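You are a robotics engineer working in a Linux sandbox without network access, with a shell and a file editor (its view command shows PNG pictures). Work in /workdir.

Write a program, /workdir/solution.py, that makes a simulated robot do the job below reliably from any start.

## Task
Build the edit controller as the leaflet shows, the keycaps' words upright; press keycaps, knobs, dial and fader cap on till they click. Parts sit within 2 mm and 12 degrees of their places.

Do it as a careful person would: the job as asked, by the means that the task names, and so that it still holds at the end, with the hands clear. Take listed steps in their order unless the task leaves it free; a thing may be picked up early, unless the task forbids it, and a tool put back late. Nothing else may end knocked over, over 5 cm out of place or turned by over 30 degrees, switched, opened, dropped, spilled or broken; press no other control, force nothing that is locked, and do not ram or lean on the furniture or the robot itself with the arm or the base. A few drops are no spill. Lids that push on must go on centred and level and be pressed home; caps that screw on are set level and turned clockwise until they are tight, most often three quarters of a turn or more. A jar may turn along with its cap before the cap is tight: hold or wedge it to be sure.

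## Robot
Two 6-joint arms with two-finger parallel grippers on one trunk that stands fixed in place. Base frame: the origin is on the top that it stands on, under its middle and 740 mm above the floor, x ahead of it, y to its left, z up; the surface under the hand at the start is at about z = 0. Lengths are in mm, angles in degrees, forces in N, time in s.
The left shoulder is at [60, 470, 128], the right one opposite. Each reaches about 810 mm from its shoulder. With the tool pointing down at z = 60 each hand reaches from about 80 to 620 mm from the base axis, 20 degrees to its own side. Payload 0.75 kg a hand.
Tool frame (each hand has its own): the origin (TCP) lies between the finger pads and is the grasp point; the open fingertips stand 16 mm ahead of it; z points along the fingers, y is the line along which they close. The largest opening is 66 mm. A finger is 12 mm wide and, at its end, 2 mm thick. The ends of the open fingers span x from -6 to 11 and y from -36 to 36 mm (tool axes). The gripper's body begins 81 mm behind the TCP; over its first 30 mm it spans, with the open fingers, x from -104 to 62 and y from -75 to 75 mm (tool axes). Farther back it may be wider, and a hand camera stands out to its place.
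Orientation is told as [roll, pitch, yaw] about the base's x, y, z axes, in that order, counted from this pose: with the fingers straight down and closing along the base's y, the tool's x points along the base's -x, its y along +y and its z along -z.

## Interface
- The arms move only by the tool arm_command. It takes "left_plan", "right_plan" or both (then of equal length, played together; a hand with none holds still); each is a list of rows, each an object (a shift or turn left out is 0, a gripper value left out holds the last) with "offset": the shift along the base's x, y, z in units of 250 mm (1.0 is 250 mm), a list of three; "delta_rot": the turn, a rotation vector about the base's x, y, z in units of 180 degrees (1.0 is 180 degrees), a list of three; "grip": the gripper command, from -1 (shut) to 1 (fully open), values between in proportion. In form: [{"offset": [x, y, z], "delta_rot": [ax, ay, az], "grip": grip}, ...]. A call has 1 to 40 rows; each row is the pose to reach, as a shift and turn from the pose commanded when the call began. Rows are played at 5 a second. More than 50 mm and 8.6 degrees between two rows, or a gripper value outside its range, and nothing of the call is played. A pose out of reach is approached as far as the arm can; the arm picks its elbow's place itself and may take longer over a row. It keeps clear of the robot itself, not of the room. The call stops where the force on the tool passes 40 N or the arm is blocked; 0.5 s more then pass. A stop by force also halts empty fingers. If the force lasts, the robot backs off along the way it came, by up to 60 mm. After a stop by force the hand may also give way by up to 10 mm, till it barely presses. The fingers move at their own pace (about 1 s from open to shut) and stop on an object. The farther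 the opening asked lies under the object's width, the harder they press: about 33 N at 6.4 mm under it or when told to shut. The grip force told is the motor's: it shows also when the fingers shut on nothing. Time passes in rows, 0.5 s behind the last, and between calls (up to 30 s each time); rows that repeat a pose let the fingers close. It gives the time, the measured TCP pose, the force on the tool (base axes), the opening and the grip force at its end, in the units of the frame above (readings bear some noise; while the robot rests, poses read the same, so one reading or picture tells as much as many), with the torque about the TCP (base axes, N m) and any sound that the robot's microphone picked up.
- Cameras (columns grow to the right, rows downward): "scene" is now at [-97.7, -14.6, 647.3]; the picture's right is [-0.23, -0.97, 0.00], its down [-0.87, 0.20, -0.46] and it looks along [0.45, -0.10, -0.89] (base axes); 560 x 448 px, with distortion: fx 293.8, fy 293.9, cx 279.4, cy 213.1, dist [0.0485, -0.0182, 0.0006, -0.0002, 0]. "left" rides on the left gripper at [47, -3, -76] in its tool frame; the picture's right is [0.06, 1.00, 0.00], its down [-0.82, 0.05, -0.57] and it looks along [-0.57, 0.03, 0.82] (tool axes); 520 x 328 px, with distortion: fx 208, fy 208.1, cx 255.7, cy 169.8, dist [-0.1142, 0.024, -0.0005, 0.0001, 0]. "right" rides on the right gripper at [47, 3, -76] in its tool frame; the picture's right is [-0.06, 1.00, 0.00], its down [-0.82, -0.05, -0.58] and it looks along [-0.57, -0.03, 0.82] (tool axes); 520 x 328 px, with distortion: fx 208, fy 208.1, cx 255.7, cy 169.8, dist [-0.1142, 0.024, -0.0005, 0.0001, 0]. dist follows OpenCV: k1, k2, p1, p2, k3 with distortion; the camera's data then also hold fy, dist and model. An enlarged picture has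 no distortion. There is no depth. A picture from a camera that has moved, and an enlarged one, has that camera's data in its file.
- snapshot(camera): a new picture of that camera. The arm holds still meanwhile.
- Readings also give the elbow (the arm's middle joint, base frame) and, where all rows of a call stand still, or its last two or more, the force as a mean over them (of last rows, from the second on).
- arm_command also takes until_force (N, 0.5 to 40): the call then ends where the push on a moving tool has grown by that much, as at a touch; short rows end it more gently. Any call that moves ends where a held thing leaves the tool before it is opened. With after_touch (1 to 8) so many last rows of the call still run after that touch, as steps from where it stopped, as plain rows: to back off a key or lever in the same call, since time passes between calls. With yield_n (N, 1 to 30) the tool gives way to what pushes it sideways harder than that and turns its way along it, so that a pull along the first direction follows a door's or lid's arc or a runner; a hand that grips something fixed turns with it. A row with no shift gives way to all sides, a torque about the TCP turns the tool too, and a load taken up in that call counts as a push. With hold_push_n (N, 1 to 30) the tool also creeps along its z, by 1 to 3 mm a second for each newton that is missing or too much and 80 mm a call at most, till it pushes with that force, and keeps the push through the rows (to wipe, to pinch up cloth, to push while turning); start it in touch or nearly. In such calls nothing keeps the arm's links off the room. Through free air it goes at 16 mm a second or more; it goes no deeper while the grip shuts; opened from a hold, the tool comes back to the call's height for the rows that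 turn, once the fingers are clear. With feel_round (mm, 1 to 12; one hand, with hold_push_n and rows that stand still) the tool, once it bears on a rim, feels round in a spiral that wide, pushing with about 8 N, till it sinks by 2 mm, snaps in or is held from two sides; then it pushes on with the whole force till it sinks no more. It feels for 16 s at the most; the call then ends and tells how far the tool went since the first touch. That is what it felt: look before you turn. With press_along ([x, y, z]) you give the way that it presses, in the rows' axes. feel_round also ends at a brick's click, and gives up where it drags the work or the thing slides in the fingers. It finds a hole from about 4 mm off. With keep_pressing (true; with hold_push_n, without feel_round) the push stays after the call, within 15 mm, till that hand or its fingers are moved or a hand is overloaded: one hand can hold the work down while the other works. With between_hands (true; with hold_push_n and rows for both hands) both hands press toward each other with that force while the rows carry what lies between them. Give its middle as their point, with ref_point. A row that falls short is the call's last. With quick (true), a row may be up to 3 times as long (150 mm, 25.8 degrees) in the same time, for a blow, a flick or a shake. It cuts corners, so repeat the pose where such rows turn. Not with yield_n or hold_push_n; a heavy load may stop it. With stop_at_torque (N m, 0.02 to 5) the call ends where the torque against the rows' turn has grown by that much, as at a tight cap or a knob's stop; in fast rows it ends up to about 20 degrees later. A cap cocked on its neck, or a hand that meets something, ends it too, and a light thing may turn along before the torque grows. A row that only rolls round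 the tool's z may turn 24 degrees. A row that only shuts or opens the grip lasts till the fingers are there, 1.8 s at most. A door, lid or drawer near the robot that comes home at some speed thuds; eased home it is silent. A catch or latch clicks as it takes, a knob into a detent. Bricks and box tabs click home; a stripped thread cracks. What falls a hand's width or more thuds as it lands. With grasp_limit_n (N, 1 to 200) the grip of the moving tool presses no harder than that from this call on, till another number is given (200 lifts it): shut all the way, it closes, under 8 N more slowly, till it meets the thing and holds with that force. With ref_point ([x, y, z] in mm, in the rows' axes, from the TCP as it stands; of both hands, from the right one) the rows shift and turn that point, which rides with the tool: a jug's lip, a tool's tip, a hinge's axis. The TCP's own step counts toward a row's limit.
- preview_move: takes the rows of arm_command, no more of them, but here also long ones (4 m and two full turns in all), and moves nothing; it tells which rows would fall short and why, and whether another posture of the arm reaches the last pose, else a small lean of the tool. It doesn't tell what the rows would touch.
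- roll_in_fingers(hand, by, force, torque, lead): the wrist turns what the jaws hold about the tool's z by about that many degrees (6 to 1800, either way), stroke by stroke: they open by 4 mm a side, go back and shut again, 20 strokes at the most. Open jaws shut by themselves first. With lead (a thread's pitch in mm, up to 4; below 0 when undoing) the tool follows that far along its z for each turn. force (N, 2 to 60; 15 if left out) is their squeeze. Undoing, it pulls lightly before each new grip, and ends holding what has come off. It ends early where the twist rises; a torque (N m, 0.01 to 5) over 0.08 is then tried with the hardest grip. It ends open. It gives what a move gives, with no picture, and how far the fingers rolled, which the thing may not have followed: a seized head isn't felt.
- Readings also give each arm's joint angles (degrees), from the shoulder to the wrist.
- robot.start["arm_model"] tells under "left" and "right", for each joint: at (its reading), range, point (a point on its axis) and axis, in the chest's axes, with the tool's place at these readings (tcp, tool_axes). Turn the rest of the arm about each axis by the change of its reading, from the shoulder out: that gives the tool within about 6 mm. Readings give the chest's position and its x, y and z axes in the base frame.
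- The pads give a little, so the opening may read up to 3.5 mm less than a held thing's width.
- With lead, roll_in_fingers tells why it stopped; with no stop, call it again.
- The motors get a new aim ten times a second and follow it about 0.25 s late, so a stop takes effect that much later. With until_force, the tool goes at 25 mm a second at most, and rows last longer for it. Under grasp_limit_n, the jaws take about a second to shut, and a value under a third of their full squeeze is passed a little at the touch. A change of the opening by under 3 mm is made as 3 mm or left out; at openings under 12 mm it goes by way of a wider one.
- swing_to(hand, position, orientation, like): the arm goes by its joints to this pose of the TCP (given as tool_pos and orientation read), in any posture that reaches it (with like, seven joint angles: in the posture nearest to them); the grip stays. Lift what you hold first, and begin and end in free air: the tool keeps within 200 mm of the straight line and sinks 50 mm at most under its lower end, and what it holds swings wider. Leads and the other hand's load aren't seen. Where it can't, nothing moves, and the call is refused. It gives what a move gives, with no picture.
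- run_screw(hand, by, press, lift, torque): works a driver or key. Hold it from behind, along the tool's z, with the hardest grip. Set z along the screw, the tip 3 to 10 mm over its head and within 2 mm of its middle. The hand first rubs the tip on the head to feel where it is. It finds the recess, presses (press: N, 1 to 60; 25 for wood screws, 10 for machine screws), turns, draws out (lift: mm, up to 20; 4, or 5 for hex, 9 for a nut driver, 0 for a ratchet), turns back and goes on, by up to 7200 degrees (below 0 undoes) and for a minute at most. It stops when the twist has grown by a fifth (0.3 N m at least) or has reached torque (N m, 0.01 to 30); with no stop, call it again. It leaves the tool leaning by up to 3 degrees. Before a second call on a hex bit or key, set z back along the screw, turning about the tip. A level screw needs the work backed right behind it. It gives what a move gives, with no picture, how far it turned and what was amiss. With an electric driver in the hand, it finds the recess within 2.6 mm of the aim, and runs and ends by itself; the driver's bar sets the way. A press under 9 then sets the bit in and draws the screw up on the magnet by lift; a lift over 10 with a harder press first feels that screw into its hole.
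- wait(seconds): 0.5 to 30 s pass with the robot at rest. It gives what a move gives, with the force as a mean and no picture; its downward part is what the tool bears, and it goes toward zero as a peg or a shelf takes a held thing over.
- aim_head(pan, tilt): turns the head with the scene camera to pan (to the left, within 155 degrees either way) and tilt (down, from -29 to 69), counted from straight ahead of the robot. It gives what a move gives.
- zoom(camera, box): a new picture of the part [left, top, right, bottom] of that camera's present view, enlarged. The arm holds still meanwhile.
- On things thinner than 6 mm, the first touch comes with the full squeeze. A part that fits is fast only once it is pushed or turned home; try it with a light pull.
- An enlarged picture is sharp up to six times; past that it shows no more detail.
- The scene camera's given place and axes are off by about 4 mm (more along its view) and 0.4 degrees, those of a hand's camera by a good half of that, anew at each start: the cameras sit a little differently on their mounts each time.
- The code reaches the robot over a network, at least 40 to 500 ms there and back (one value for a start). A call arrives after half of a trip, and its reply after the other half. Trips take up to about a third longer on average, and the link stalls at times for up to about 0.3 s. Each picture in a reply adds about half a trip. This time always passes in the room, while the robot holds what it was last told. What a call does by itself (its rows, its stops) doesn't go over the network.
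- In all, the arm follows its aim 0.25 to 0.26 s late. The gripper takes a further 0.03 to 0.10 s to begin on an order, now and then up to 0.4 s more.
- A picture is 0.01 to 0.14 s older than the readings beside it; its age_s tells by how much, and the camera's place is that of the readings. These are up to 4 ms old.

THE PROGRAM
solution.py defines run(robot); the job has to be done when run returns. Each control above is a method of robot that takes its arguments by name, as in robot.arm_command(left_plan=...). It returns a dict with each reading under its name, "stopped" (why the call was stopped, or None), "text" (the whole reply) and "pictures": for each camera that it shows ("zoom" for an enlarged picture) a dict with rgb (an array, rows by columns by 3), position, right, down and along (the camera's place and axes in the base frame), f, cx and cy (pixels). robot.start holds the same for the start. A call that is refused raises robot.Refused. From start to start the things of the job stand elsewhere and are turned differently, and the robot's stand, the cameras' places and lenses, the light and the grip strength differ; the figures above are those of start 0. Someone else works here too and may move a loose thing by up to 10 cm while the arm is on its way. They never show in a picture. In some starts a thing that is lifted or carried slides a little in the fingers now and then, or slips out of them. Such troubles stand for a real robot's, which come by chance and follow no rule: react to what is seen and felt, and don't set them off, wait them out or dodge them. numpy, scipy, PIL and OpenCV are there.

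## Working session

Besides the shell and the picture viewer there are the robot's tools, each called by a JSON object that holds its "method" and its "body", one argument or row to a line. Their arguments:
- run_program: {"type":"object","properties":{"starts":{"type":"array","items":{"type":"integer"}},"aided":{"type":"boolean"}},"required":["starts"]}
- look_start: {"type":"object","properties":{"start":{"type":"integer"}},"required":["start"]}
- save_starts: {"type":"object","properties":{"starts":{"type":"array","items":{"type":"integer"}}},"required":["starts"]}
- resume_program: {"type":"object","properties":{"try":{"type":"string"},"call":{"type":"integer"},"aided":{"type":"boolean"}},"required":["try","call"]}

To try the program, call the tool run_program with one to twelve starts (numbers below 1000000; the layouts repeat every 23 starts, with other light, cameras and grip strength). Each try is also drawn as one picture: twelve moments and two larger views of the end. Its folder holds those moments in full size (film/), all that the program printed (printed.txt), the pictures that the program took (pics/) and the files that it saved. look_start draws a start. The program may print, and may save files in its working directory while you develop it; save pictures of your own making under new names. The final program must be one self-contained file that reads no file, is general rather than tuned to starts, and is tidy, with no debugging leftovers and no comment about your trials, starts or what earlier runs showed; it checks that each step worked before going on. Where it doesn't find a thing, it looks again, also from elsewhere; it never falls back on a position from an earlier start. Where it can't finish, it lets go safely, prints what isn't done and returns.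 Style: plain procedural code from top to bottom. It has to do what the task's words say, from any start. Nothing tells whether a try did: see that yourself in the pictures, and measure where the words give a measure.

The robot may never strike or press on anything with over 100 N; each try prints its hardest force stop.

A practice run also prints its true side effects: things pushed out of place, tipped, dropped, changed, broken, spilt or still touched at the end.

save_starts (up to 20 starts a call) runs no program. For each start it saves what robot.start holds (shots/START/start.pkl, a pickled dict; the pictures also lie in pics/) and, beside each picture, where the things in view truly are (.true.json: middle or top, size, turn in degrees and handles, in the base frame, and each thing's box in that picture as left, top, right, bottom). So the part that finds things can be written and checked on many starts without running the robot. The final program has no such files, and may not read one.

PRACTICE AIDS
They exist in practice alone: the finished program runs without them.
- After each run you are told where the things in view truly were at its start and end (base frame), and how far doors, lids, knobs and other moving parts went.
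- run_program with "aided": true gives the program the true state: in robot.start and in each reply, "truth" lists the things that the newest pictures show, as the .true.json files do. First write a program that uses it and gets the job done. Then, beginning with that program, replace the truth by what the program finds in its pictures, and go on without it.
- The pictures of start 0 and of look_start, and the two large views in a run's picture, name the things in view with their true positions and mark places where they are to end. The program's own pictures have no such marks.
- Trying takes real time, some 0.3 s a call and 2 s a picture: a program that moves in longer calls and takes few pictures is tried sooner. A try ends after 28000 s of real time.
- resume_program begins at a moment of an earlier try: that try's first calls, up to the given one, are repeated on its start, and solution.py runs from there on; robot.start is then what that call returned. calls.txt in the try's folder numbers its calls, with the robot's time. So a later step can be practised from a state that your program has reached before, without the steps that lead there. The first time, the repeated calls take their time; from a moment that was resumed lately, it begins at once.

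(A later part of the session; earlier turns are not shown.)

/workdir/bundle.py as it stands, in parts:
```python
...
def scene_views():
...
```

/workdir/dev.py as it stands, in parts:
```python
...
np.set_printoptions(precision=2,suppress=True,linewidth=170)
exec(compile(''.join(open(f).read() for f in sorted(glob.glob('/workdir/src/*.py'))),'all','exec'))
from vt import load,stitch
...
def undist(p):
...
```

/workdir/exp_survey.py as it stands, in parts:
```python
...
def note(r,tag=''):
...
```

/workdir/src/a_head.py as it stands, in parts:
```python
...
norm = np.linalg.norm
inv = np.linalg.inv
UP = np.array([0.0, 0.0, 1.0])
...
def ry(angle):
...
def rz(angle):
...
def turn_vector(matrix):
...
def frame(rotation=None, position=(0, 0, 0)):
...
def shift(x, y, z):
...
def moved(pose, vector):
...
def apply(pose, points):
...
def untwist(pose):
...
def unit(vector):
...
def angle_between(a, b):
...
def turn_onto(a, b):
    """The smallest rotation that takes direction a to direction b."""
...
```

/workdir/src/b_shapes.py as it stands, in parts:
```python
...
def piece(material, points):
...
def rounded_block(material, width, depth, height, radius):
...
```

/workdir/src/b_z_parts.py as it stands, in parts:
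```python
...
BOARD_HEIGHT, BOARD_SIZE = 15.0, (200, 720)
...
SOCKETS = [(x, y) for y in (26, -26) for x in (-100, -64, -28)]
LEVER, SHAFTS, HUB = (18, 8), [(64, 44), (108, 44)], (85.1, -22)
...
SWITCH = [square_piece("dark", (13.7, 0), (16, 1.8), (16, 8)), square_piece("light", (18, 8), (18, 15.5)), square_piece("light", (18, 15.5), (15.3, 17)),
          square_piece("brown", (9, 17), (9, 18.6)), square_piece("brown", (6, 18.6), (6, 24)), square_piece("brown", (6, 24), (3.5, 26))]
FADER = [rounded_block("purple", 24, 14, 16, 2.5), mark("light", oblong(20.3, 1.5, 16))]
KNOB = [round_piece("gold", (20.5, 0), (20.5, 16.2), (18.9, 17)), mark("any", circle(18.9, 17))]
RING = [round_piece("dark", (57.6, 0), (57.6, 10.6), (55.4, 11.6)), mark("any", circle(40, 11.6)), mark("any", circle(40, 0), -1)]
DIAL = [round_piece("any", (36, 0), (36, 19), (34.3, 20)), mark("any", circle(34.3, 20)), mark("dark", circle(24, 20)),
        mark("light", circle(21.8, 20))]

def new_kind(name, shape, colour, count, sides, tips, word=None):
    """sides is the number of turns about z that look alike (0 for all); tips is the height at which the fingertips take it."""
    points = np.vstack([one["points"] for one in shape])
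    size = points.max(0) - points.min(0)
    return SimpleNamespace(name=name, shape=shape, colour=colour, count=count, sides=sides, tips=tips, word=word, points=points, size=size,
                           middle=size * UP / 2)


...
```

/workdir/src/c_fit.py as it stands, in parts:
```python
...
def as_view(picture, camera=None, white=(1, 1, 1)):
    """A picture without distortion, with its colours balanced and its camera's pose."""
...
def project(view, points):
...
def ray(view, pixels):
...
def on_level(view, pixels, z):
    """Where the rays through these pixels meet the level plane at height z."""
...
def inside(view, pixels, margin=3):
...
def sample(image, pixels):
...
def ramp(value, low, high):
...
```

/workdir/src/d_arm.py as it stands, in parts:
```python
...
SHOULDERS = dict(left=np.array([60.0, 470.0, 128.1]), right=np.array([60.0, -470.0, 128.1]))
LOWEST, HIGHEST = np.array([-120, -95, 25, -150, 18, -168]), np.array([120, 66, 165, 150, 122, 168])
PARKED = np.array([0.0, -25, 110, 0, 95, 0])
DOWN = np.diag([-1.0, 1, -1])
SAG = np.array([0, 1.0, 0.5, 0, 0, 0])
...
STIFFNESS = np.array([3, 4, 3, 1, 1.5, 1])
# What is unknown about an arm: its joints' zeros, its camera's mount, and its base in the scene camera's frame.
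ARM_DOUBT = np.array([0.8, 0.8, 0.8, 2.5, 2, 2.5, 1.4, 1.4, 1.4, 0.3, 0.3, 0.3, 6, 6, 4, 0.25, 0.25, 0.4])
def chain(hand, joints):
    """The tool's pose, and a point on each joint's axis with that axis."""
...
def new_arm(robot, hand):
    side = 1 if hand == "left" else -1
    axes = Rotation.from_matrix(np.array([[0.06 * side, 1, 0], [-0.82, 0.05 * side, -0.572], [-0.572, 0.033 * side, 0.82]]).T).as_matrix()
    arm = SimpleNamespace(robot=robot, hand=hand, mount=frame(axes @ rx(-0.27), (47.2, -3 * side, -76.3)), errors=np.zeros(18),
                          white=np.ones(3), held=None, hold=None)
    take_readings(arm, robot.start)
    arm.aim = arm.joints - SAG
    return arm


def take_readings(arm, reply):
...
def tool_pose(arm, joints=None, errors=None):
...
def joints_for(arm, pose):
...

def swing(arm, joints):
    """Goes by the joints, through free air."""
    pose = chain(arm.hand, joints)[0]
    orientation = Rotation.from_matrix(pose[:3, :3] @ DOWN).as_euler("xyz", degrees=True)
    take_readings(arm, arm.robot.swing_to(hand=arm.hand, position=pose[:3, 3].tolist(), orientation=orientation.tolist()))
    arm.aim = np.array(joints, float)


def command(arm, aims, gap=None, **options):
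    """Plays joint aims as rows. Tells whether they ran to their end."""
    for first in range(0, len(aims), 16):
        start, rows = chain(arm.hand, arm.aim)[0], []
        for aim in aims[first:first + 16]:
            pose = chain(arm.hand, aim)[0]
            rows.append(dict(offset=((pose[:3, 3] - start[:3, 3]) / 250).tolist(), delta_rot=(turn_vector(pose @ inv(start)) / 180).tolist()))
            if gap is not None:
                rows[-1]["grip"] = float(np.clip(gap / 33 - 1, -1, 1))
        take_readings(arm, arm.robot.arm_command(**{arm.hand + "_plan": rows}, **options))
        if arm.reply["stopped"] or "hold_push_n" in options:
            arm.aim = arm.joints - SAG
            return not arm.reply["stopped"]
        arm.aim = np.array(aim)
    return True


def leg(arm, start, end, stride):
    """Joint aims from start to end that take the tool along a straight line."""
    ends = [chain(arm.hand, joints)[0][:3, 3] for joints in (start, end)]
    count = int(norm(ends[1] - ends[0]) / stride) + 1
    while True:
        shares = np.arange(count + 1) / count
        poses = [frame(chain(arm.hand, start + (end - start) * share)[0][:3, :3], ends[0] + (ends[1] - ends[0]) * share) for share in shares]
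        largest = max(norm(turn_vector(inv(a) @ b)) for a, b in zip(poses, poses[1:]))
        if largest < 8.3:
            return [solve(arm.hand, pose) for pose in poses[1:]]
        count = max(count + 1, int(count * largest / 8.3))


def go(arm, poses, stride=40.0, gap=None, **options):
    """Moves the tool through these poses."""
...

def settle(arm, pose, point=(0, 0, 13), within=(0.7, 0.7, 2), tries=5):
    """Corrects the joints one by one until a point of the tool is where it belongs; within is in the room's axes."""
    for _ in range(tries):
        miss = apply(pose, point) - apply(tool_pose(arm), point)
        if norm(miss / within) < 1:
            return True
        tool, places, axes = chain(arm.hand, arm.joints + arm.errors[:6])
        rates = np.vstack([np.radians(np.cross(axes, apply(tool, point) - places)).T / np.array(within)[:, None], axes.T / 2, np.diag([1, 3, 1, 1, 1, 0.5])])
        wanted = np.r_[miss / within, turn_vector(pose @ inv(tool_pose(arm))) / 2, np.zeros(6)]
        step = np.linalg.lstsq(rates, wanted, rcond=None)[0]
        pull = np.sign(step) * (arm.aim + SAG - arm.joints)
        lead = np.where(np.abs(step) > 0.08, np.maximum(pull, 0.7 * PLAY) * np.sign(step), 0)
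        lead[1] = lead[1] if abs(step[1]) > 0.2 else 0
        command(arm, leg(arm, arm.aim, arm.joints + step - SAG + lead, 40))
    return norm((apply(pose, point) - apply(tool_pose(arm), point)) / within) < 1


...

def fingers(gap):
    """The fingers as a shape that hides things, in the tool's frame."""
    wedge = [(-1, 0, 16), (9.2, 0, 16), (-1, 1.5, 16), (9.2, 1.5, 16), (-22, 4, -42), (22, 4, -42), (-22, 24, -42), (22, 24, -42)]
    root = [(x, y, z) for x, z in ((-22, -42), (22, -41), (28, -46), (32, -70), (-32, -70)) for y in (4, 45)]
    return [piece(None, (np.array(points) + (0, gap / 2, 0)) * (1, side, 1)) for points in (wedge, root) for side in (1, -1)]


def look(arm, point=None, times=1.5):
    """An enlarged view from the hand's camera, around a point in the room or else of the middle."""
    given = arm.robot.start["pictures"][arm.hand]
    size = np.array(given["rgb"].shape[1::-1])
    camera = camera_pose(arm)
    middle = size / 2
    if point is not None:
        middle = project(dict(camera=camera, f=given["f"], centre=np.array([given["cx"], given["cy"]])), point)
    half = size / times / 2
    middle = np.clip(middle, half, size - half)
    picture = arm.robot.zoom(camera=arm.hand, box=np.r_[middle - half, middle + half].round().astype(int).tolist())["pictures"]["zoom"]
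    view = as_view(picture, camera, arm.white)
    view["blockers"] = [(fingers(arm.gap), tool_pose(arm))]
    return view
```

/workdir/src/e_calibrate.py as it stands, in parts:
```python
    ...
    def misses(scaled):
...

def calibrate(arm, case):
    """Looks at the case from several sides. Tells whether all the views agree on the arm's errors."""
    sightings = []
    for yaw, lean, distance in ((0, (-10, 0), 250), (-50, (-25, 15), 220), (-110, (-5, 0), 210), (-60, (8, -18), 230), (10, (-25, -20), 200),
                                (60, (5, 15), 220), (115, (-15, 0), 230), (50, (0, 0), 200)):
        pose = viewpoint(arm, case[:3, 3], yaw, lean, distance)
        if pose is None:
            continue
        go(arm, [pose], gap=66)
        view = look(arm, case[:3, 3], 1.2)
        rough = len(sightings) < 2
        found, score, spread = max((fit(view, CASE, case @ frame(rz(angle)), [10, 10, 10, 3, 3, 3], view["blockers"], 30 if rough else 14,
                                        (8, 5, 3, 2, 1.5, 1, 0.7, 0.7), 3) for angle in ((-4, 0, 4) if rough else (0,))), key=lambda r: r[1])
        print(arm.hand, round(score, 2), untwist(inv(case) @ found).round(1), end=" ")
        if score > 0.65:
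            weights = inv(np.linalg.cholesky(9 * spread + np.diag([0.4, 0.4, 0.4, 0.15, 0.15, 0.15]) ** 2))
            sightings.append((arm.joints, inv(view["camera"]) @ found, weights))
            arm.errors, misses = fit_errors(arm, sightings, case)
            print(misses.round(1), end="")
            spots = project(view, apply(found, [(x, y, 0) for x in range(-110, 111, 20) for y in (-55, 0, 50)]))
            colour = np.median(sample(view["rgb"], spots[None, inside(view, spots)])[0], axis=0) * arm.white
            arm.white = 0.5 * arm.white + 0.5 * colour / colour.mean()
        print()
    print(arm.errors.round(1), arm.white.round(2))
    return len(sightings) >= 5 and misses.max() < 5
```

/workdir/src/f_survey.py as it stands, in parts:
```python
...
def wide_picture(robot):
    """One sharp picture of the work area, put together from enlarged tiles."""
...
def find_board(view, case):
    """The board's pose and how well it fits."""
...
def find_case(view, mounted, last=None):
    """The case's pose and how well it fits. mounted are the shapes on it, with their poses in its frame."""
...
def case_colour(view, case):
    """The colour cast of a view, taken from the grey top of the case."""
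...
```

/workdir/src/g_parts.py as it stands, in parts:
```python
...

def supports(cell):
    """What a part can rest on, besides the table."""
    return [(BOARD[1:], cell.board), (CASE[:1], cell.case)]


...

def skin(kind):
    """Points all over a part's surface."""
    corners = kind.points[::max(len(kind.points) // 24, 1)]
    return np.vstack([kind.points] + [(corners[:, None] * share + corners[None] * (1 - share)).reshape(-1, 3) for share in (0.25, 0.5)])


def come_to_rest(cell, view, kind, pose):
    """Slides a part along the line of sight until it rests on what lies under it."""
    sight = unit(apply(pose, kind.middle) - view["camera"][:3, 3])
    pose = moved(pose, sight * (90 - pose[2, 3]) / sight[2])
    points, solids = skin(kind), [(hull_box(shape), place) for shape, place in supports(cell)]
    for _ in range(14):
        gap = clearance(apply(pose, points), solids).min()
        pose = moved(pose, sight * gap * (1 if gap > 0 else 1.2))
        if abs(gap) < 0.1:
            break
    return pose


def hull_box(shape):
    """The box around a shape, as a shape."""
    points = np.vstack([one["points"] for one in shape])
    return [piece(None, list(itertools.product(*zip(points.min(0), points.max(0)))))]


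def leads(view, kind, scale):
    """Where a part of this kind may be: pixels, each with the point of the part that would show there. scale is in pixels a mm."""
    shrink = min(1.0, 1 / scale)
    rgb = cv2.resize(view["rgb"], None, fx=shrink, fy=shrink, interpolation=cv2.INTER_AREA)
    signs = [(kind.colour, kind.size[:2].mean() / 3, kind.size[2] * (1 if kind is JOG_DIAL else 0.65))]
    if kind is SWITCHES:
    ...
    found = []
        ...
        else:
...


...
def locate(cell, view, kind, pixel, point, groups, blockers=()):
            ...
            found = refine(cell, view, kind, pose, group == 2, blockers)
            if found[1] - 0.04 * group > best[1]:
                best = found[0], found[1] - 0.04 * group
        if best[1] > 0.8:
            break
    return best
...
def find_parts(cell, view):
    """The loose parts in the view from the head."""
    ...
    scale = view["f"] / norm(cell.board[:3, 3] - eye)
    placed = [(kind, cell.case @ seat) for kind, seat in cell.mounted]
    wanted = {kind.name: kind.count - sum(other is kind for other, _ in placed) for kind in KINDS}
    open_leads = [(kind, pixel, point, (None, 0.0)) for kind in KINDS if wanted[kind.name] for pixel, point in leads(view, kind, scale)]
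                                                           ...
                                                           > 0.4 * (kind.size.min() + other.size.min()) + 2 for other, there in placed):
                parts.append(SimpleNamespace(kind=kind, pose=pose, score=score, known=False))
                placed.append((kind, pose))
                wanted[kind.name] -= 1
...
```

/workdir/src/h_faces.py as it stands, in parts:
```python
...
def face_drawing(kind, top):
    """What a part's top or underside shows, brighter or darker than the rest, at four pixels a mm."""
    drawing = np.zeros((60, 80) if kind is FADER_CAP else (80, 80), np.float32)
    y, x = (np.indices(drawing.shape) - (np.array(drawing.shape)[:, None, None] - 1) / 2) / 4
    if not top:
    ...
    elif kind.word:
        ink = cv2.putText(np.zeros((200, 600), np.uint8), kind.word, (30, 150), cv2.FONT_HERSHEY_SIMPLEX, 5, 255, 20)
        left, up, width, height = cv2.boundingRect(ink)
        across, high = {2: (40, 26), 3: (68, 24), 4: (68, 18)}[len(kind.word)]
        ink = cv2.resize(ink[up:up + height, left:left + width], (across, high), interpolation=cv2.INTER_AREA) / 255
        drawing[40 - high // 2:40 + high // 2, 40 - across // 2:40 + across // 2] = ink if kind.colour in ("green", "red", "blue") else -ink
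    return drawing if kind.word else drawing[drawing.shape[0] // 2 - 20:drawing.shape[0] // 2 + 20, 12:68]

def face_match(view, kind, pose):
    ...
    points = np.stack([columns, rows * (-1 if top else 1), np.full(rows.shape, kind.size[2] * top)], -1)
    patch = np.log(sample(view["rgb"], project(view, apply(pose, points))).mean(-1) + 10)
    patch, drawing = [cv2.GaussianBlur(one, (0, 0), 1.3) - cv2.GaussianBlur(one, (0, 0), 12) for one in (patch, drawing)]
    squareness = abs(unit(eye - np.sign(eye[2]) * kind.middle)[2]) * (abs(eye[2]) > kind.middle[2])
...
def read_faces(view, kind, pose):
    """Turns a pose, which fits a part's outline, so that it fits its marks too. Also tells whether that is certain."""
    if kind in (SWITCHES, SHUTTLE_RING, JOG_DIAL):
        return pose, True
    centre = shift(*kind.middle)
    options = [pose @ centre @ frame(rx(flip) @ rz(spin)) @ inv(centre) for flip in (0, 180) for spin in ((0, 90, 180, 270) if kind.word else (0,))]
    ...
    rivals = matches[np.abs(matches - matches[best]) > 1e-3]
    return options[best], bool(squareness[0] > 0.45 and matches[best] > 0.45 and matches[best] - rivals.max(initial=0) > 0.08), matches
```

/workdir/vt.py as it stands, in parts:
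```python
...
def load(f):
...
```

View /workdir/m.png

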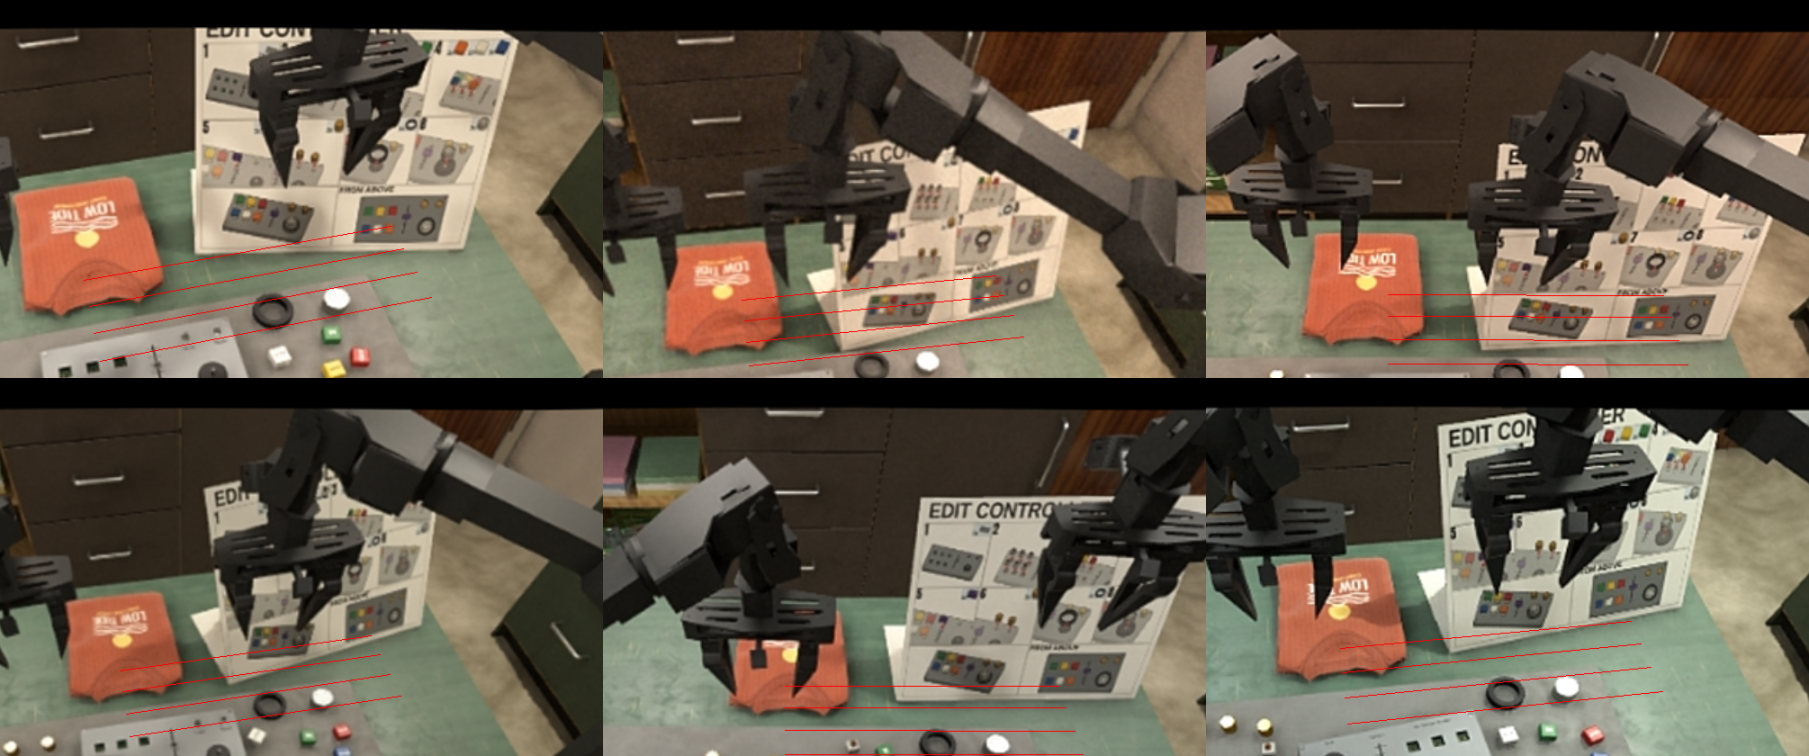

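```bash
cd /workdir && python3 - <<'E'
from dev import *
for s,o,bl,br,tl in ((14,(603,378),(897,700),(1138,700),(922,497)),(3,(1206,378),(1452,654),(1683,612),(1438,425)),(7,(603,0),(838,348),(1055,303),(835,146)),(11,(1206,0),(1478,350),(1728,345),(1497,143)),(22,(0,378),(228,683),(420,628),(203,488))):
    v=as_view(undist(load(f'shots/{s}/pics/000_scene'))); px=lambda p:((np.array(p)-o)/.9+[380,0])/1.6
    a,b=on_level(v,px(bl),0),on_level(v,px(br),0); e=unit(b-a); r=ray(v,px(tl)); eye=v['camera'][:3,3]; t=eye+r*((a-eye)@e)/(r@e)
    print(s,a,b,norm(a-b).round(),t,'lean',np.degrees(np.arctan2(norm((t-a)[:2]),t[2])).round(),'len',norm(t-a).round())
print(chain('right',PARKED)[0])
E
```

```text
14 [ 457.8  -200.77    0.  ] [ 458.98 -634.25    0.  ] 433.0 [ 619.87 -200.32  260.93] lean 32.0 len 307.0
3 [ 456.69 -182.53    0.  ] [ 500.6  -596.38    0.  ] 416.0 [ 628.79 -164.27  254.93] lean 34.0 len 308.0
7 [ 357.99 -161.3     0.  ] [ 409.93 -589.11    0.  ] 431.0 [ 476.87 -146.87  289.85] lean 22.0 len 314.0
11 [ 368.68 -152.43    0.  ] [ 380.14 -580.13   -0.  ] 428.0 [ 529.93 -148.11  255.44] lean 32.0 len 302.0
22 [ 425.82 -194.94    0.  ] [ 493.61 -605.2     0.  ] 416.0 [ 585.86 -168.5   255.91] lean 32.0 len 303.0
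[[  -1.      0.      0.    286.04]
 [   0.      1.      0.   -470.  ]
 [  -0.      0.     -1.    251.61]
 [   0.      0.      0.      1.  ]]
```

```bash
cd /workdir && cp -r src src_old && python3 - <<'E'
# ---- shapes
s=open('src/b_shapes.py').read()
s+='''

def prism(width, depth, low, high, x=0.0, y=0.0):
    """A plain solid to keep clear of, as ten planes. Without a depth it is round."""
    c, s = np.cos(np.arange(8) * np.pi / 4), np.sin(np.arange(8) * np.pi / 4)
    reach = np.abs(c) * width / 2 + np.abs(s) * depth / 2 if depth else width / 2
    return np.vstack([np.c_[c, s, 0 * c, -reach - c * x - s * y], (0, 0, 1, -high), (0, 0, -1, low)])


def placed(shape, pose):
    """A shape's pieces in another frame; marks stay level."""
    return [piece(one["material"], apply(pose, one["points"])) if "planes" in one else dict(one, points=apply(pose, one["points"])) for one in shape]
'''
open('src/b_shapes.py','w').write(s)
s=open('src/b_z_parts.py').read()
a=s.index('def new_kind')
s=s[:a].rstrip()+'''

CASE_SOLID = np.array([prism(260, 136, -24, 0), prism(38.4, 0, 0, 5.5, *HUB), prism(6, 0, 0, 15.6, *HUB), prism(8, 3, 0, 10.5, *LEVER)]
                      + [prism(6, 0, 0, 12, *place) for place in SHAFTS])


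def new_kind(name, shape, colour, count, sides, grip, word=None):
    """sides is the number of turns about z that look alike (0 for all); grip is the height at which the fingers pinch it."""
    points = np.vstack([one["points"] for one in shape])
    size = points.max(0) - points.min(0)
    solid = [prism(18, 18, 0, 17), prism(7, 7, 17, 26)] if shape is SWITCH else [prism(size[0], size[1] if sides else 0, 0, size[2])]
    return SimpleNamespace(name=name, shape=shape, colour=colour, count=count, sides=sides, grip=grip * UP, word=word, points=points, size=size,
                           middle=size * UP / 2, solid=np.array(solid))


KEYS = [new_kind(word + " keycap", [rounded_block(colour, 24, 24, 14, 2.6)], colour, 1, 4, 7, word)
        for word, colour in (("IN", "green"), ("MARK", "yellow"), ("OUT", "red"), ("BACK", "blue"), ("STOP", "light"), ("PLAY", "orange"))]
SWITCHES = new_kind("switch", SWITCH, "brown", 6, 4, 13)
FADER_CAP = new_kind("fader cap", FADER, "purple", 1, 2, 8)
KNOBS = new_kind("knob", KNOB, "gold", 2, 0, 8.5)
SHUTTLE_RING = new_kind("shuttle ring", RING, "dark", 1, 0, 6.5)
JOG_DIAL = new_kind("jog dial", DIAL, "light", 1, 0, 13)
KINDS = [SWITCHES] + KEYS + [FADER_CAP, KNOBS, SHUTTLE_RING, JOG_DIAL]


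def new_step(kind, place, height, entry):
    """A part with its seat on the case; entry is the height at which it first meets what it goes on."""
    return SimpleNamespace(kind=kind, seat=shift(*place, height), depth=entry - height)


STEPS = ([new_step(SWITCHES, place, -8, 0) for place in SOCKETS] + [new_step(key, place, 10.6, 18) for key, place in zip(KEYS, SOCKETS)]
         + [new_step(FADER_CAP, LEVER, 2, 10.5)] + [new_step(KNOBS, place, 2, 12) for place in SHAFTS]
         + [new_step(SHUTTLE_RING, HUB, 0, 5.5), new_step(JOG_DIAL, HUB, 6, 15.6)])
'''
open('src/b_z_parts.py','w').write(s)

# ---- arm
s=open('src/d_arm.py').read()
s=s.replace("white=np.ones(3), held=None, hold=None)","white=np.ones(3), held=None, hold=None, width=0.0, adrift=True, parked=False, clicked=False)")
a=s.index('def swing('); b=s.index('def leg(')
s=s[:a]+'''def command(arm, aims, gap=None, **options):
    """Plays joint aims as rows. Tells whether they ran to their end."""
    arm.parked = False
    for first in range(0, len(aims), 20):
        start, rows = chain(arm.hand, arm.aim)[0], []
        for aim in aims[first:first + 20]:
            pose = chain(arm.hand, aim)[0]
            rows.append(dict(offset=((pose[:3, 3] - start[:3, 3]) / 250).tolist(), delta_rot=(turn_vector(pose @ inv(start)) / 180).tolist()))
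            if gap is not None:
                rows[-1]["grip"] = float(np.clip(gap / 33 - 1, -1, 1))
        take_readings(arm, arm.robot.arm_command(**{arm.hand + "_plan": rows}, **options))
        if arm.reply["stopped"] or "hold_push_n" in options:
            note("STOP", arm.hand, arm.reply["stopped"], tool_pose(arm)[:3, 3])  #D
            arm.aim, arm.adrift = arm.joints - SAG, True
            return not arm.reply["stopped"]
        arm.aim = np.array(aim)
    return True


'''+s[b:]
a=s.index('def settle('); b=s.index('def fingers(')
s=s[:a]+'''def overhead(arm, pose):
    """An upright tool pose that is clear of everything on the table, above this one or as near to that as the arm reaches."""
    inward = unit((SHOULDERS[arm.hand] - pose[:3, 3]) * (1, 1, 0))
    for nearer in range(0, 200, 10):
        via = frame(turn_onto(pose[:3, 2], -UP) @ pose[:3, :3], pose[:3, 3] + max(125 - pose[2, 3], 0) * UP + nearer * inward)
        joints = joints_for(arm, via)
        if joints[2] > LOWEST[2] + 5:
            break
    return tool_pose(arm, np.clip(joints, LOWEST, HIGHEST))


def rise(arm):
    """Lifts the hand clear. After a stop the arm's own aim is not known, so it is given anew."""
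    here = tool_pose(arm)
    if here[2, 3] < 110 or arm.adrift:
        go(arm, [moved(here, (0, 0, 15)), overhead(arm, here)] if here[2, 3] < 110 else [here])
    if arm.adrift:
        pose = chain(arm.hand, arm.aim)[0]
        orientation = Rotation.from_matrix(pose[:3, :3] @ DOWN).as_euler("xyz", degrees=True)
        take_readings(arm, arm.robot.swing_to(hand=arm.hand, position=pose[:3, 3].tolist(), orientation=orientation.tolist()))
        arm.adrift = False


def park(arm):
    if not arm.parked:
        rise(arm)
        arm.parked = go(arm, [tool_pose(arm, PARKED)], 45)


def travel(cell, arm, pose, gap=None):
    """Takes the tool to a pose near the table, from above, with the other arm out of the way."""
    for other in cell.arms:
        if other is not arm:
            park(other)
    if arm.adrift:
        rise(arm)
    here = tool_pose(arm)
    if norm((pose - here)[:2, 3]) < 15 and norm(turn_vector(inv(here) @ pose)) < 15:
        return go(arm, [pose], 15, gap)
    return go(arm, [overhead(arm, here), overhead(arm, pose), pose], 40, gap)


def close_in(arm, pose):
    """Takes the tool the last bit to a pose, making up for the friction in its joints. Returns what it still lacks."""
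    stopped = not go(arm, [moved(pose, -9 * pose[:3, 2]), moved(pose, 1.5 * UP)], 7)
    for attempt in range(4):
        miss = apply(pose, PINCH) - apply(tool_pose(arm), PINCH)
        if stopped or attempt == 3 or norm(miss / (2, 2, 1.3)) < 1:
            return miss
        stopped = not command(arm, leg(arm, arm.aim, arm.aim + np.clip(joints_for(arm, pose) - arm.joints, -0.7, 0.7), 10))


def pushing(arm, pose, force):
    """The joint aim with which the tool stands at a pose and pushes with a force."""
    joints = joints_for(arm, pose)
    tool, places, axes = chain(arm.hand, joints + arm.errors[:6])
    return joints - SAG + np.cross(axes, apply(tool, PINCH) - places) @ force / 1000 / STIFFNESS


'''+s[b:]
s=s.replace("# What is unknown about an arm","PINCH = np.array([4.0, 0, 14])\n# What is unknown about an arm")
s=s.replace('''    view["blockers"] = [(fingers(arm.gap), tool_pose(arm))]
''','''    view["blockers"] = [(fingers(arm.gap), tool_pose(arm))]
    view["call"] = CALLS[0]  #D
''')
open('src/d_arm.py','w').write(s)

# ---- calibration
s=open('src/e_calibrate.py').read()
s=s.replace('''def calibrate(arm, case):
    """Looks at the case from several sides. Tells whether all the views agree on the arm's errors."""
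    sightings = []
''','''def calibrate(cell, arm):
    """Looks at the case from several sides. Tells whether all the views agree on the arm's errors."""
    case, sightings = cell.case, []
''').replace('''        print(arm.hand, round(score, 2), untwist(inv(case) @ found).round(1), end=" ")
''','''        note("cal", arm.hand, score, untwist(inv(case) @ found))  #D
''').replace('''            print(misses.round(1), end="")
''','').replace('''            spots = project(view, apply(found, [(x, y, 0) for x in range(-110, 111, 20) for y in (-55, 0, 50)]))
            colour = np.median(sample(view["rgb"], spots[None, inside(view, spots)])[0], axis=0) * arm.white
            arm.white = 0.5 * arm.white + 0.5 * colour / colour.mean()
        print()
    print(arm.errors.round(1), arm.white.round(2))
''','''            arm.white = arm.white * case_colour(view, found) ** (1 / len(sightings))
    note("calibrated", arm.hand, len(sightings), misses, arm.errors)  #D
''').replace("case, sightings = cell.case, []\n","case, sightings = cell.case, []\n    for other in cell.arms:\n        park(other)\n")
open('src/e_calibrate.py','w').write(s)

# ---- parts
s=open('src/g_parts.py').read()
a=s.index('def supports('); b=s.index('def skin(')
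s=s[:a]+'''def firm_solids(cell):
    """The table, the camera's pole, the board and the case, and what is mounted on that."""
    fixed = np.array([prism(4000, 4000, -200, 0), prism(100, 0, 0, 25), prism(55, 0, 0, 700), prism(*BOARD_SIZE, -BOARD_HEIGHT, 0) @ inv(cell.board)])
    return np.vstack([fixed, CASE_SOLID @ inv(cell.case)] + [step.kind.solid @ inv(cell.case @ step.seat) for step in cell.done])


def clearance(points, solids):
    """How far each point is at least from these solids; below zero inside them."""
    return (solids[..., :3] @ points.T + solids[..., 3:]).max(1).min(0, initial=1000)


'''+s[b:]
s=s.replace("skin(kind), [(hull_box(shape), place) for shape, place in supports(cell)]","skin(kind), firm_solids(cell)[[0, 3, 4]]")
a=s.index('def hull_box('); b=s.index('def leads(')
s=s[:a]+s[b:]
s=s.replace("placed = [(kind, cell.case @ seat) for kind, seat in cell.mounted]","taken = [(step.kind, cell.case @ step.seat) for step in cell.done]").replace("in placed","in taken").replace("placed.append","taken.append")
s=s.replace('''                parts.append(SimpleNamespace(kind=kind, pose=pose, score=score, known=False))
''','''                pose, certain, _ = read_faces(view, kind, pose)
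                parts.append(SimpleNamespace(kind=kind, pose=pose, known=certain and abs(pose[2, 2]) > 0.99, looks=0))
                note("part", kind.name, score, pose[:3, 3], angle_between(pose[:3, 2], UP), certain)  #D
''')
s=s.replace('''            if found[1] - 0.04 * group > best[1]:
                best = found[0], found[1] - 0.04 * group
''','''            score = found[1] - 0.04 * group + (0.1 * ramp(read_faces(view, kind, found[0])[2], 0.5, 0.7) if kind.word else 0)
            if score > best[1]:
                best = found[0], score
''').replace("        if best[1] > 0.8:\n","        if best[1] > (0.92 if kind.word else 0.8):\n")
s+='''

def survey(cell):
    """Looks over the table with the arms out of the way. Tells whether it found the case."""
    for arm in cell.arms:
        park(arm)
    picture = wide_picture(cell.robot)
    if cell.board is None:
        view = as_view(picture)
        case, score = find_case(view, [])
        if score < 0.6:
            return False
        board = find_board(view, case)[0]
        cell.board = frame(rz(turn_vector(board)[2]), (board[0, 3], board[1, 3], BOARD_HEIGHT))
        cell.eye, cell.white = cell.board @ inv(board) @ view["camera"], case_colour(view, case)
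    view = as_view(picture, cell.eye, cell.white)
    case, score = find_case(view, [(step.kind.shape, step.seat) for step in cell.done], cell.case)
    note("survey", score, untwist(case), untwist(cell.board))  #D
    if score < 0.6:
        return False
    cell.case = case
    cell.parts = find_parts(cell, view)
    return True
'''
open('src/g_parts.py','w').write(s)
s=open('src/h_faces.py').read()
s=s.replace('''    drawing = np.zeros((60, 80) if kind is FADER_CAP else (80, 80), np.float32)
''','''    drawing = np.zeros((56, 76) if kind.word else (28, 56) if kind.sides else (44, 44), np.float32)
''').replace("5, 255, 20)","5, 255, 20 if len(kind.word) > 3 else 25)").replace("2: (40, 26)","2: (38, 26)").replace("drawing[40 - high // 2:40 + high // 2, 40 - across // 2:40 + across // 2]","drawing[28 - high // 2:28 + high // 2, 38 - across // 2:38 + across // 2]").replace("    return drawing if kind.word else drawing[drawing.shape[0] // 2 - 20:drawing.shape[0] // 2 + 20, 12:68]","    return drawing")
s=s.replace('''    patch = np.log(sample(view["rgb"], project(view, apply(pose, points))).mean(-1) + 10)
''','''    patch = sample(view["rgb"], project(view, apply(pose, points)))
    patch = np.log((patch.min(-1) if drawing.max() > 0 else patch.mean(-1)) + 10)
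''').replace("return pose, True\n","return pose, True, 0.0\n").replace("> 0.08), matches\n","> 0.08), matches[best]\n").replace("Also tells whether that is certain.","Also tells whether that is certain, and the match.")
open('src/h_faces.py','w').write(s)
E
cat > src/i_plan.py <<'E'


# ---------------------------------------------------------------- planning how to take a part

STANDOFF = 38.0
# The outline of a finger at several depths: z, least and greatest x, and thickness.
FINGER = ((16, -1, 9, 2), (11, -2.5, 10, 4), (5, -5, 11, 6.4), (-2, -7, 12.5, 9.2), (-10, -10, 15, 12.4), (-22, -15, 17.5, 17), (-42, -22, 22, 25),
          (-48, -23, 28, 45), (-70, -32, 32, 45))
FINGER_POINTS = np.array([(x, y, z) for z, low, high, thick in FINGER for x in (low, (low + high) / 2, high) for y in (min(1.9 - 0.12 * z, 4), thick)])
BODY_POINTS = np.array([(x, y, z) for x, z, half in ((-104, -95, 22), (-104, -125, 22), (-64, -110, 22), (-32, -81, 75), (32, -81, 75), (62, -78, 16))
                        for y in (-half, 0, half)])


def surroundings(cell, but=None):
    """What the hand has to keep clear of: firm things, loose parts, and the leaflet that leans back behind the board."""
    loose = [part.kind.solid @ inv(part.pose) for part in cell.parts if part is not but]
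    wall = cell.board @ frame(ry(23), (BOARD_SIZE[0] / 2 + 10, 0, -BOARD_HEIGHT))
    return SimpleNamespace(firm=firm_solids(cell), loose=np.vstack(loose + [np.zeros((0, 10, 4))]), wall=inv(wall)[0])


def crowding(room, tool, gap):
    """The cost of having the hand at this pose, by how near it comes to things."""
    finger = FINGER_POINTS + (0, gap / 2, 0)
    points = apply(tool, np.vstack([finger, finger * (1, -1, 1), BODY_POINTS]))
    margins = np.r_[np.tile((16 - finger[:, 2]) / 25, 2), np.full(len(BODY_POINTS), 5)]
    firm, loose = [(clearance(points, solids) - margins).min() for solids in (room.firm, room.loose)]
    return (np.interp(firm, (-4, 0, 1.5, 4), (100, 20, 2, 0)) + np.interp(loose, (-6, -1, 1.5, 6), (40, 8, 2, 0))
            + max((points @ room.wall[:3] + room.wall[3]).max() + 10, 0) / 4)


def strain(arm, tool):
    """The cost of a tool pose, and of the one from which it is approached, by how near the joints come to their ends."""
    cost = 0.0
    for pose in (tool, tool @ shift(0, 0, -STANDOFF)):
        share = np.abs(2 * joints_for(arm, pose) - LOWEST - HIGHEST) / (HIGHEST - LOWEST)
        if share.max() >= 1:
            return np.inf
        cost += (ramp(share, 0.6, 1) ** 2).sum() + 0.1 * share[5]
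    return cost


def tilt_cost(tilt):
    return abs(tilt) / 40 + 1.5 * ((tilt + 4) / 48) ** 4


def grasps(kind, pose, tilts):
    """The tool poses that pinch a part, each with the width between the fingers and the tool's tilt."""
    if kind.sides:
        lines = [(pose[:3, k], kind.size[k]) for k in range(2 if kind is SWITCHES else 3)]
    elif abs(pose[2, 2]) > 0.99:
        lines = [(pose[:3, :3] @ rz(spin)[:, 0], kind.size[0]) for spin in range(0, 180, 15 if len(tilts) == 1 else 30)]
    else:
        lines = [(unit(np.cross(pose[:3, 2], UP)), kind.size[0]), (pose[:3, 2], kind.size[2])]
    for (line, width), side in itertools.product(lines, (1, -1)):
        if abs(line[2]) < 0.45:
            down = unit(line * line[2] - UP)
            for tilt in tilts:
                axes = np.c_[np.cross(side * line, down), side * line, down] @ ry(tilt)
                yield frame(axes, apply(pose, kind.grip) - axes @ PINCH), width, tilt


def takes(cell, part, room, tilts, limit):
    """The ways in which an arm can take a part."""
    found = []
    for tool, width, tilt in grasps(part.kind, part.pose, tilts):
        for arm in cell.arms:
            cost = strain(arm, tool) + tilt_cost(tilt)
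            if cost < limit:
                price, gap = min((crowding(room, tool, min(width + more, 66)) + price, min(width + more, 66)) for more, price in ((16, 0), (9, 1.5)))
                if cost + price < limit:
                    found.append(SimpleNamespace(arm=arm, part=part, tool=tool, width=width, gap=gap, hold=inv(tool) @ part.pose, cost=cost + price,
                                                 release=None))
    return found


def best_seat(cell, room, arm, step, hold, width):
    """Of the turns that look alike on the seat, the one that suits the arm best: its cost and the part's pose in the case's frame."""
    options = []
    for spin in range(0, 360, 360 if step.kind.word else 360 // (step.kind.sides or 12)):
        target = step.seat @ frame(rz(spin))
        tool = cell.case @ target @ inv(hold)
        cost = strain(arm, tool)
        options.append((cost + crowding(room, tool, min(width + 8, 66)) if cost < np.inf else cost, target))
    return min(options, key=lambda option: option[0])


def rests(kind, hold):
    """The ways to set a held part down: the cost, the tool's tilt, the side that will lie below, and the turns still needed then."""
    if kind.sides:
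        sides = [side * np.eye(3)[k] for k in (0, 1) for side in (1, -1)]
    else:
        sides = [side * unit(np.cross(UP, hold[1, :3] if abs(hold[1, 2]) < 0.7 else hold[0, :3])) for side in (1, -1)]
    for below, needed in [(-UP, 0)] + [(side, 1) for side in sides if kind is not SHUTTLE_RING] + [(UP, 2)] * (kind is not SWITCHES):
        down = hold[:3, :3] @ below
        if abs(down[1]) < 0.25:
            level = -np.degrees(np.arctan2(down[0], down[2]))
            across = np.abs(np.cross(below, hold[1, :3]))
            slack = 0.45 * np.degrees(np.arctan2(across ** 2 @ kind.size - 5.2, below ** 2 @ kind.size))
            for share in (0, 0.5, 1):
                tilt = level - np.sign(level) * min(share * slack, abs(level))
                if -55 <= tilt <= 46:
                    yield tilt_cost(tilt) + 2 * share, tilt, below, needed


def free_spots(cell, room, arm, part, step):
    """Open places on the board or on the table before it, at which this arm can leave a part for one that reaches the seat."""
    spots = np.array([(x, y, 0.0) for x in range(70, 391, 15) for y in range(-380, 341, 15)])
    local = apply(inv(cell.board), spots)
    beyond = (np.abs(local[:, :2]) - np.divide(BOARD_SIZE, 2)).max(1)
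    spots[:, 2] = BOARD_HEIGHT * (beyond < 0)
    others = np.vstack([room.firm[1:3], room.firm[4:], room.loose])
    free = np.minimum(clearance(spots + 8 * UP, others), np.abs(beyond) + 12 * (beyond < 0)) - part.kind.size.max() / 2
    seat = apply(cell.case, step.seat[:3, 3])
    reach = {hand: norm((spots - shoulder)[:, :2], axis=1) for hand, shoulder in SHOULDERS.items()}
    onward = np.min([ramp(reach[hand], 480, 600) + ramp(norm((seat - shoulder)[:2]), 540, 570) for hand, shoulder in SHOULDERS.items()], axis=0)
    cost = (8 * ramp(free, 55, 12) ** 2 + 8 * onward + 8 * ramp(reach[arm.hand], 480, 600) + norm(spots - part.pose[:3, 3], axis=1) / 300
            + 3 * ramp(norm(spots[:, :2], axis=1), 150, 70) + 100 * ((free < 14) | (local[:, 0] > BOARD_SIZE[0] / 2) | (reach[arm.hand] < 220)))
    chosen = []
    while len(chosen) < 6 and cost.min() < 100:
        chosen.append(spots[cost.argmin()])
        cost[norm(spots - chosen[-1], axis=1) < 40] = 100
    return chosen


def placings(room, move, spot, tilt, below):
    """The ways to leave a part on a spot, cheapest first: the cost, its pose when let go, and its pose at rest."""
    kind, found = move.part.kind, []
    for yaw in range(0, 360, 20):
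        axes = rz(yaw) @ DOWN @ ry(tilt) @ move.hold[:3, :3]
        release, rest = [frame(a, spot - (a @ kind.grip) * (1, 1, 0) - (kind.points @ a[2]).min() * UP) for a in (axes, turn_onto(axes @ below, -UP) @ axes)]
        cost = strain(move.arm, release @ inv(move.hold))
        if cost < np.inf:
            found.append((cost + crowding(room, release @ inv(move.hold), min(move.width + 12, 66)), release, rest))
    return sorted(found, key=lambda one: one[0])


def best_move(cell, room, part, step, stops, limit):
    """The best way to take a part so that it gets to its seat after being set down so many times, or None."""
    upright = part.pose[2, 2] > 0.99
    if stops == 0:
        moves = takes(cell, part, room, (0,), limit) if upright else []
        for move in moves:
            move.cost += best_seat(cell, room, move.arm, step, move.hold, move.width)[0]
        return min([move for move in moves if move.cost < limit], key=lambda move: move.cost, default=None)
    moves = takes(cell, part, room, (0, -20, 20, -35, 35) if upright else range(-55, 46, 5), limit)
    choices = sorted(((move.cost + cost + 3 * needed, move, tilt, below) for move in moves for cost, tilt, below, needed in rests(part.kind, move.hold)
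                      if needed < stops), key=lambda choice: choice[0])
    spots = {arm.hand: free_spots(cell, room, arm, part, step) for arm in cell.arms} if choices else {}
    tries = 40 if stops == 1 else 6
    for cost, move, tilt, below in choices[:16]:
        options = sorted(((price + rank / 2, release, rest) for rank, spot in enumerate(spots[move.arm.hand])
                          for price, release, rest in placings(room, move, spot, tilt, below)[:4] if price < limit / 2), key=lambda option: option[0])
        for price, release, rest in options[:min(tries, 8 if stops == 1 else 3)]:
            tries -= 1
            if best_move(cell, room, SimpleNamespace(kind=part.kind, pose=rest), step, stops - 1, limit):
                move.release, move.rest, move.cost = release, rest, cost + price
                return move
    return None


def plan(cell, parts, step):
    """The next move toward a step: with as few stops as can be, and as far from other things as can be."""
    for limit, stops in itertools.product((10, 22, 60), range(4)):
        moves = [move for move in (best_move(cell, surroundings(cell, part), part, step, stops, limit) for part in parts) if move]
        if moves:
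            return min(moves, key=lambda move: move.cost)
    return None
E
cat > t_plan.py <<'E'
from bundle import *
P=pickle.load(open('data/parts.pkl','rb'))
def mkarm(h): return SimpleNamespace(hand=h,errors=np.zeros(18))
for s,v,L,C in scene_views():
    if sys.argv[1:] and str(s) not in sys.argv[1:]: continue
    cell=SimpleNamespace(board=L,case=C,done=[],arms=[mkarm('left'),mkarm('right')],parts=[SimpleNamespace(kind=KINDS[k],pose=read_faces(v,KINDS[k],p)[0]) for k,p in P[s]])
    out=[];t0=time.time();worst=0
    for step in STEPS:
        for n in range(5):
            t1=time.time(); m=plan(cell,[p for p in cell.parts if p.kind is step.kind],step); worst=max(worst,time.time()-t1)
            if m is None: out.append(step.kind.name[:4]+':NONE'); break
            tl=lambda T:round(np.degrees(np.arcsin(T[2,0])))
            if m.release is None:
                out.append(f"{step.kind.name[:4]}:{m.arm.hand[0]}{m.cost:.0f}"); cell.parts=[p for p in cell.parts if p is not m.part]; break
            out.append(f"({m.arm.hand[0]}{m.cost:.0f} {tl(m.tool)}>{tl(m.release@inv(m.hold))} @{m.rest[0,3]:.0f},{m.rest[1,3]:.0f})"); m.part.pose=m.rest
        cell.done.append(step)
    print(s,f'{time.time()-t0:.0f}s worst {worst:.0f}s',' '.join(out))
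E
python3 - <<'E'
s=open('/workdir/dev.py').read()
s=s.replace("exec(compile(","CALLS=[0]\ndef note(*a,**k): pass\nexec(compile(",1)
open('/workdir/dev.py','w').write(s)
E
python3 t_plan.py
```

```text
0 1s worst 0s swit:l1 swit:l1 swit:l1 swit:l1 swit:l1 (r10 35>35 @115,-110) swit:r1 IN k:r3 MARK:r1 OUT :r1 (r6 25>-41 @115,-5) BACK:r1 STOP:r0 (r19 0>-36 @130,-260) PLAY:r0 (l0 0>0 @115,-5) fade:r0 (l0 0>0 @115,-5) knob:r0 (l6 -40>40 @130,40) knob:r0 shut:r0 jog :r0
3 2s worst 0s (l0 0>0 @100,-5) swit:r1 (l0 0>0 @100,-5) swit:r1 (l0 0>0 @100,-5) swit:r1 (l0 0>0 @100,-5) swit:r1 (l0 0>0 @100,-5) swit:r1 (l7 40>-50 @85,85) swit:r1 IN k:r0 (r6 25>-41 @115,-245) MARK:r0 OUT :r1 BACK:r1 STOP:r1 PLAY:r1 fade:l0 knob:l0 knob:l0 shut:r0 jog :r0
7 1s worst 0s swit:l1 swit:l1 swit:l1 swit:l1 swit:l1 (l10 30>-54 @220,310) swit:l1 (r0 0>0 @85,-50) IN k:l1 MARK:r1 OUT :r0 (r1 0>0 @85,-50) BACK:l2 STOP:r4 (r6 25>-41 @70,-245) PLAY:r0 fade:l0 knob:l2 (l0 0>0 @85,55) knob:r0 shut:r0 jog :r0
8 1s worst 0s swit:l1 swit:l1 swit:l1 swit:l1 swit:l1 swit:NONE IN k:r0 MARK:r1 OUT :r0 (r7 25>-41 @130,-260) BACK:r0 STOP:r0 PLAY:r0 (l0 0>0 @130,-5) fade:r0 (l0 0>0 @130,-5) knob:r0 (l0 0>0 @130,-5) knob:r0 shut:r0 jog :r0
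10 2s worst 0s swit:l1 swit:l1 swit:l1 swit:l1 (r6 -45>45 @85,-125) swit:r1 (l7 40>-50 @115,205) swit:l1 (r0 0>0 @130,-5) IN k:l0 (r9 0>0 @130,-5) (l12 35>-50 @134,91) (l5 35>-43 @115,100) MARK:l0 OUT :r0 BACK:r1 STOP:r0 (r10 35>-55 @251,-267) (r5 30>-36 @250,-260) PLAY:r1 (l0 0>0 @130,-5) fade:r0 (l0 0>0 @130,-5) knob:r0 (l0 0>0 @130,-5) knob:r0 shut:r0 jog :r0
14 1s worst 0s swit:l1 swit:l1 swit:r1 swit:l1 swit:l1 (l6 40>-50 @115,160) swit:l1 IN k:r0 MARK:r1 OUT :r1 BACK:r0 STOP:r0 PLAY:r1 fade:l0 knob:r0 (l0 0>0 @310,25) knob:r0 shut:r0 jog :r0
15 2s worst 0s swit:l2 swit:l3 (l0 0>0 @115,10) swit:r1 swit:l1 (l6 35>-49 @85,130) swit:l1 (l9 45>-45 @115,175) swit:l1 IN k:r0 MARK:r1 OUT :r1 (r5 0>0 @86,-238) (r8 -25>41 @85,-245) BACK:r1 STOP:r0 PLAY:r0 fade:l2 (l0 0>0 @115,10) knob:r0 (l0 0>0 @115,10) knob:r0 shut:r0 jog :r0
16 1s worst 0s swit:l1 swit:l1 swit:l1 swit:l1 swit:l1 swit:l1 IN k:r3 MARK:r1 OUT :r2 BACK:r1 STOP:r0 PLAY:r1 (l0 0>0 @130,-5) fade:r0 (l0 0>0 @130,-5) knob:r0 (l7 35>-45 @130,40) knob:r0 shut:r0 jog :r0
18 1s worst 0s swit:l1 swit:l1 swit:l1 swit:l1 swit:l1 (l6 40>-50 @115,115) swit:l1 IN k:r0 MARK:r0 OUT :r0 (r7 25>-41 @130,-260) BACK:r0 STOP:r0 PLAY:r0 fade:l1 (l0 0>0 @115,25) knob:r0 (l0 0>0 @115,25) knob:r0 shut:r0 jog :r0
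21 1s worst 0s swit:l2 swit:l1 swit:l1 swit:l1 swit:l1 swit:l2 IN k:r1 (r6 25>-41 @115,-245) MARK:r0 OUT :r0 (r5 25>-41 @85,-80) BACK:l1 STOP:l3 PLAY:r1 fade:l0 knob:r0 knob:l0 shut:r0 jog :r0
```

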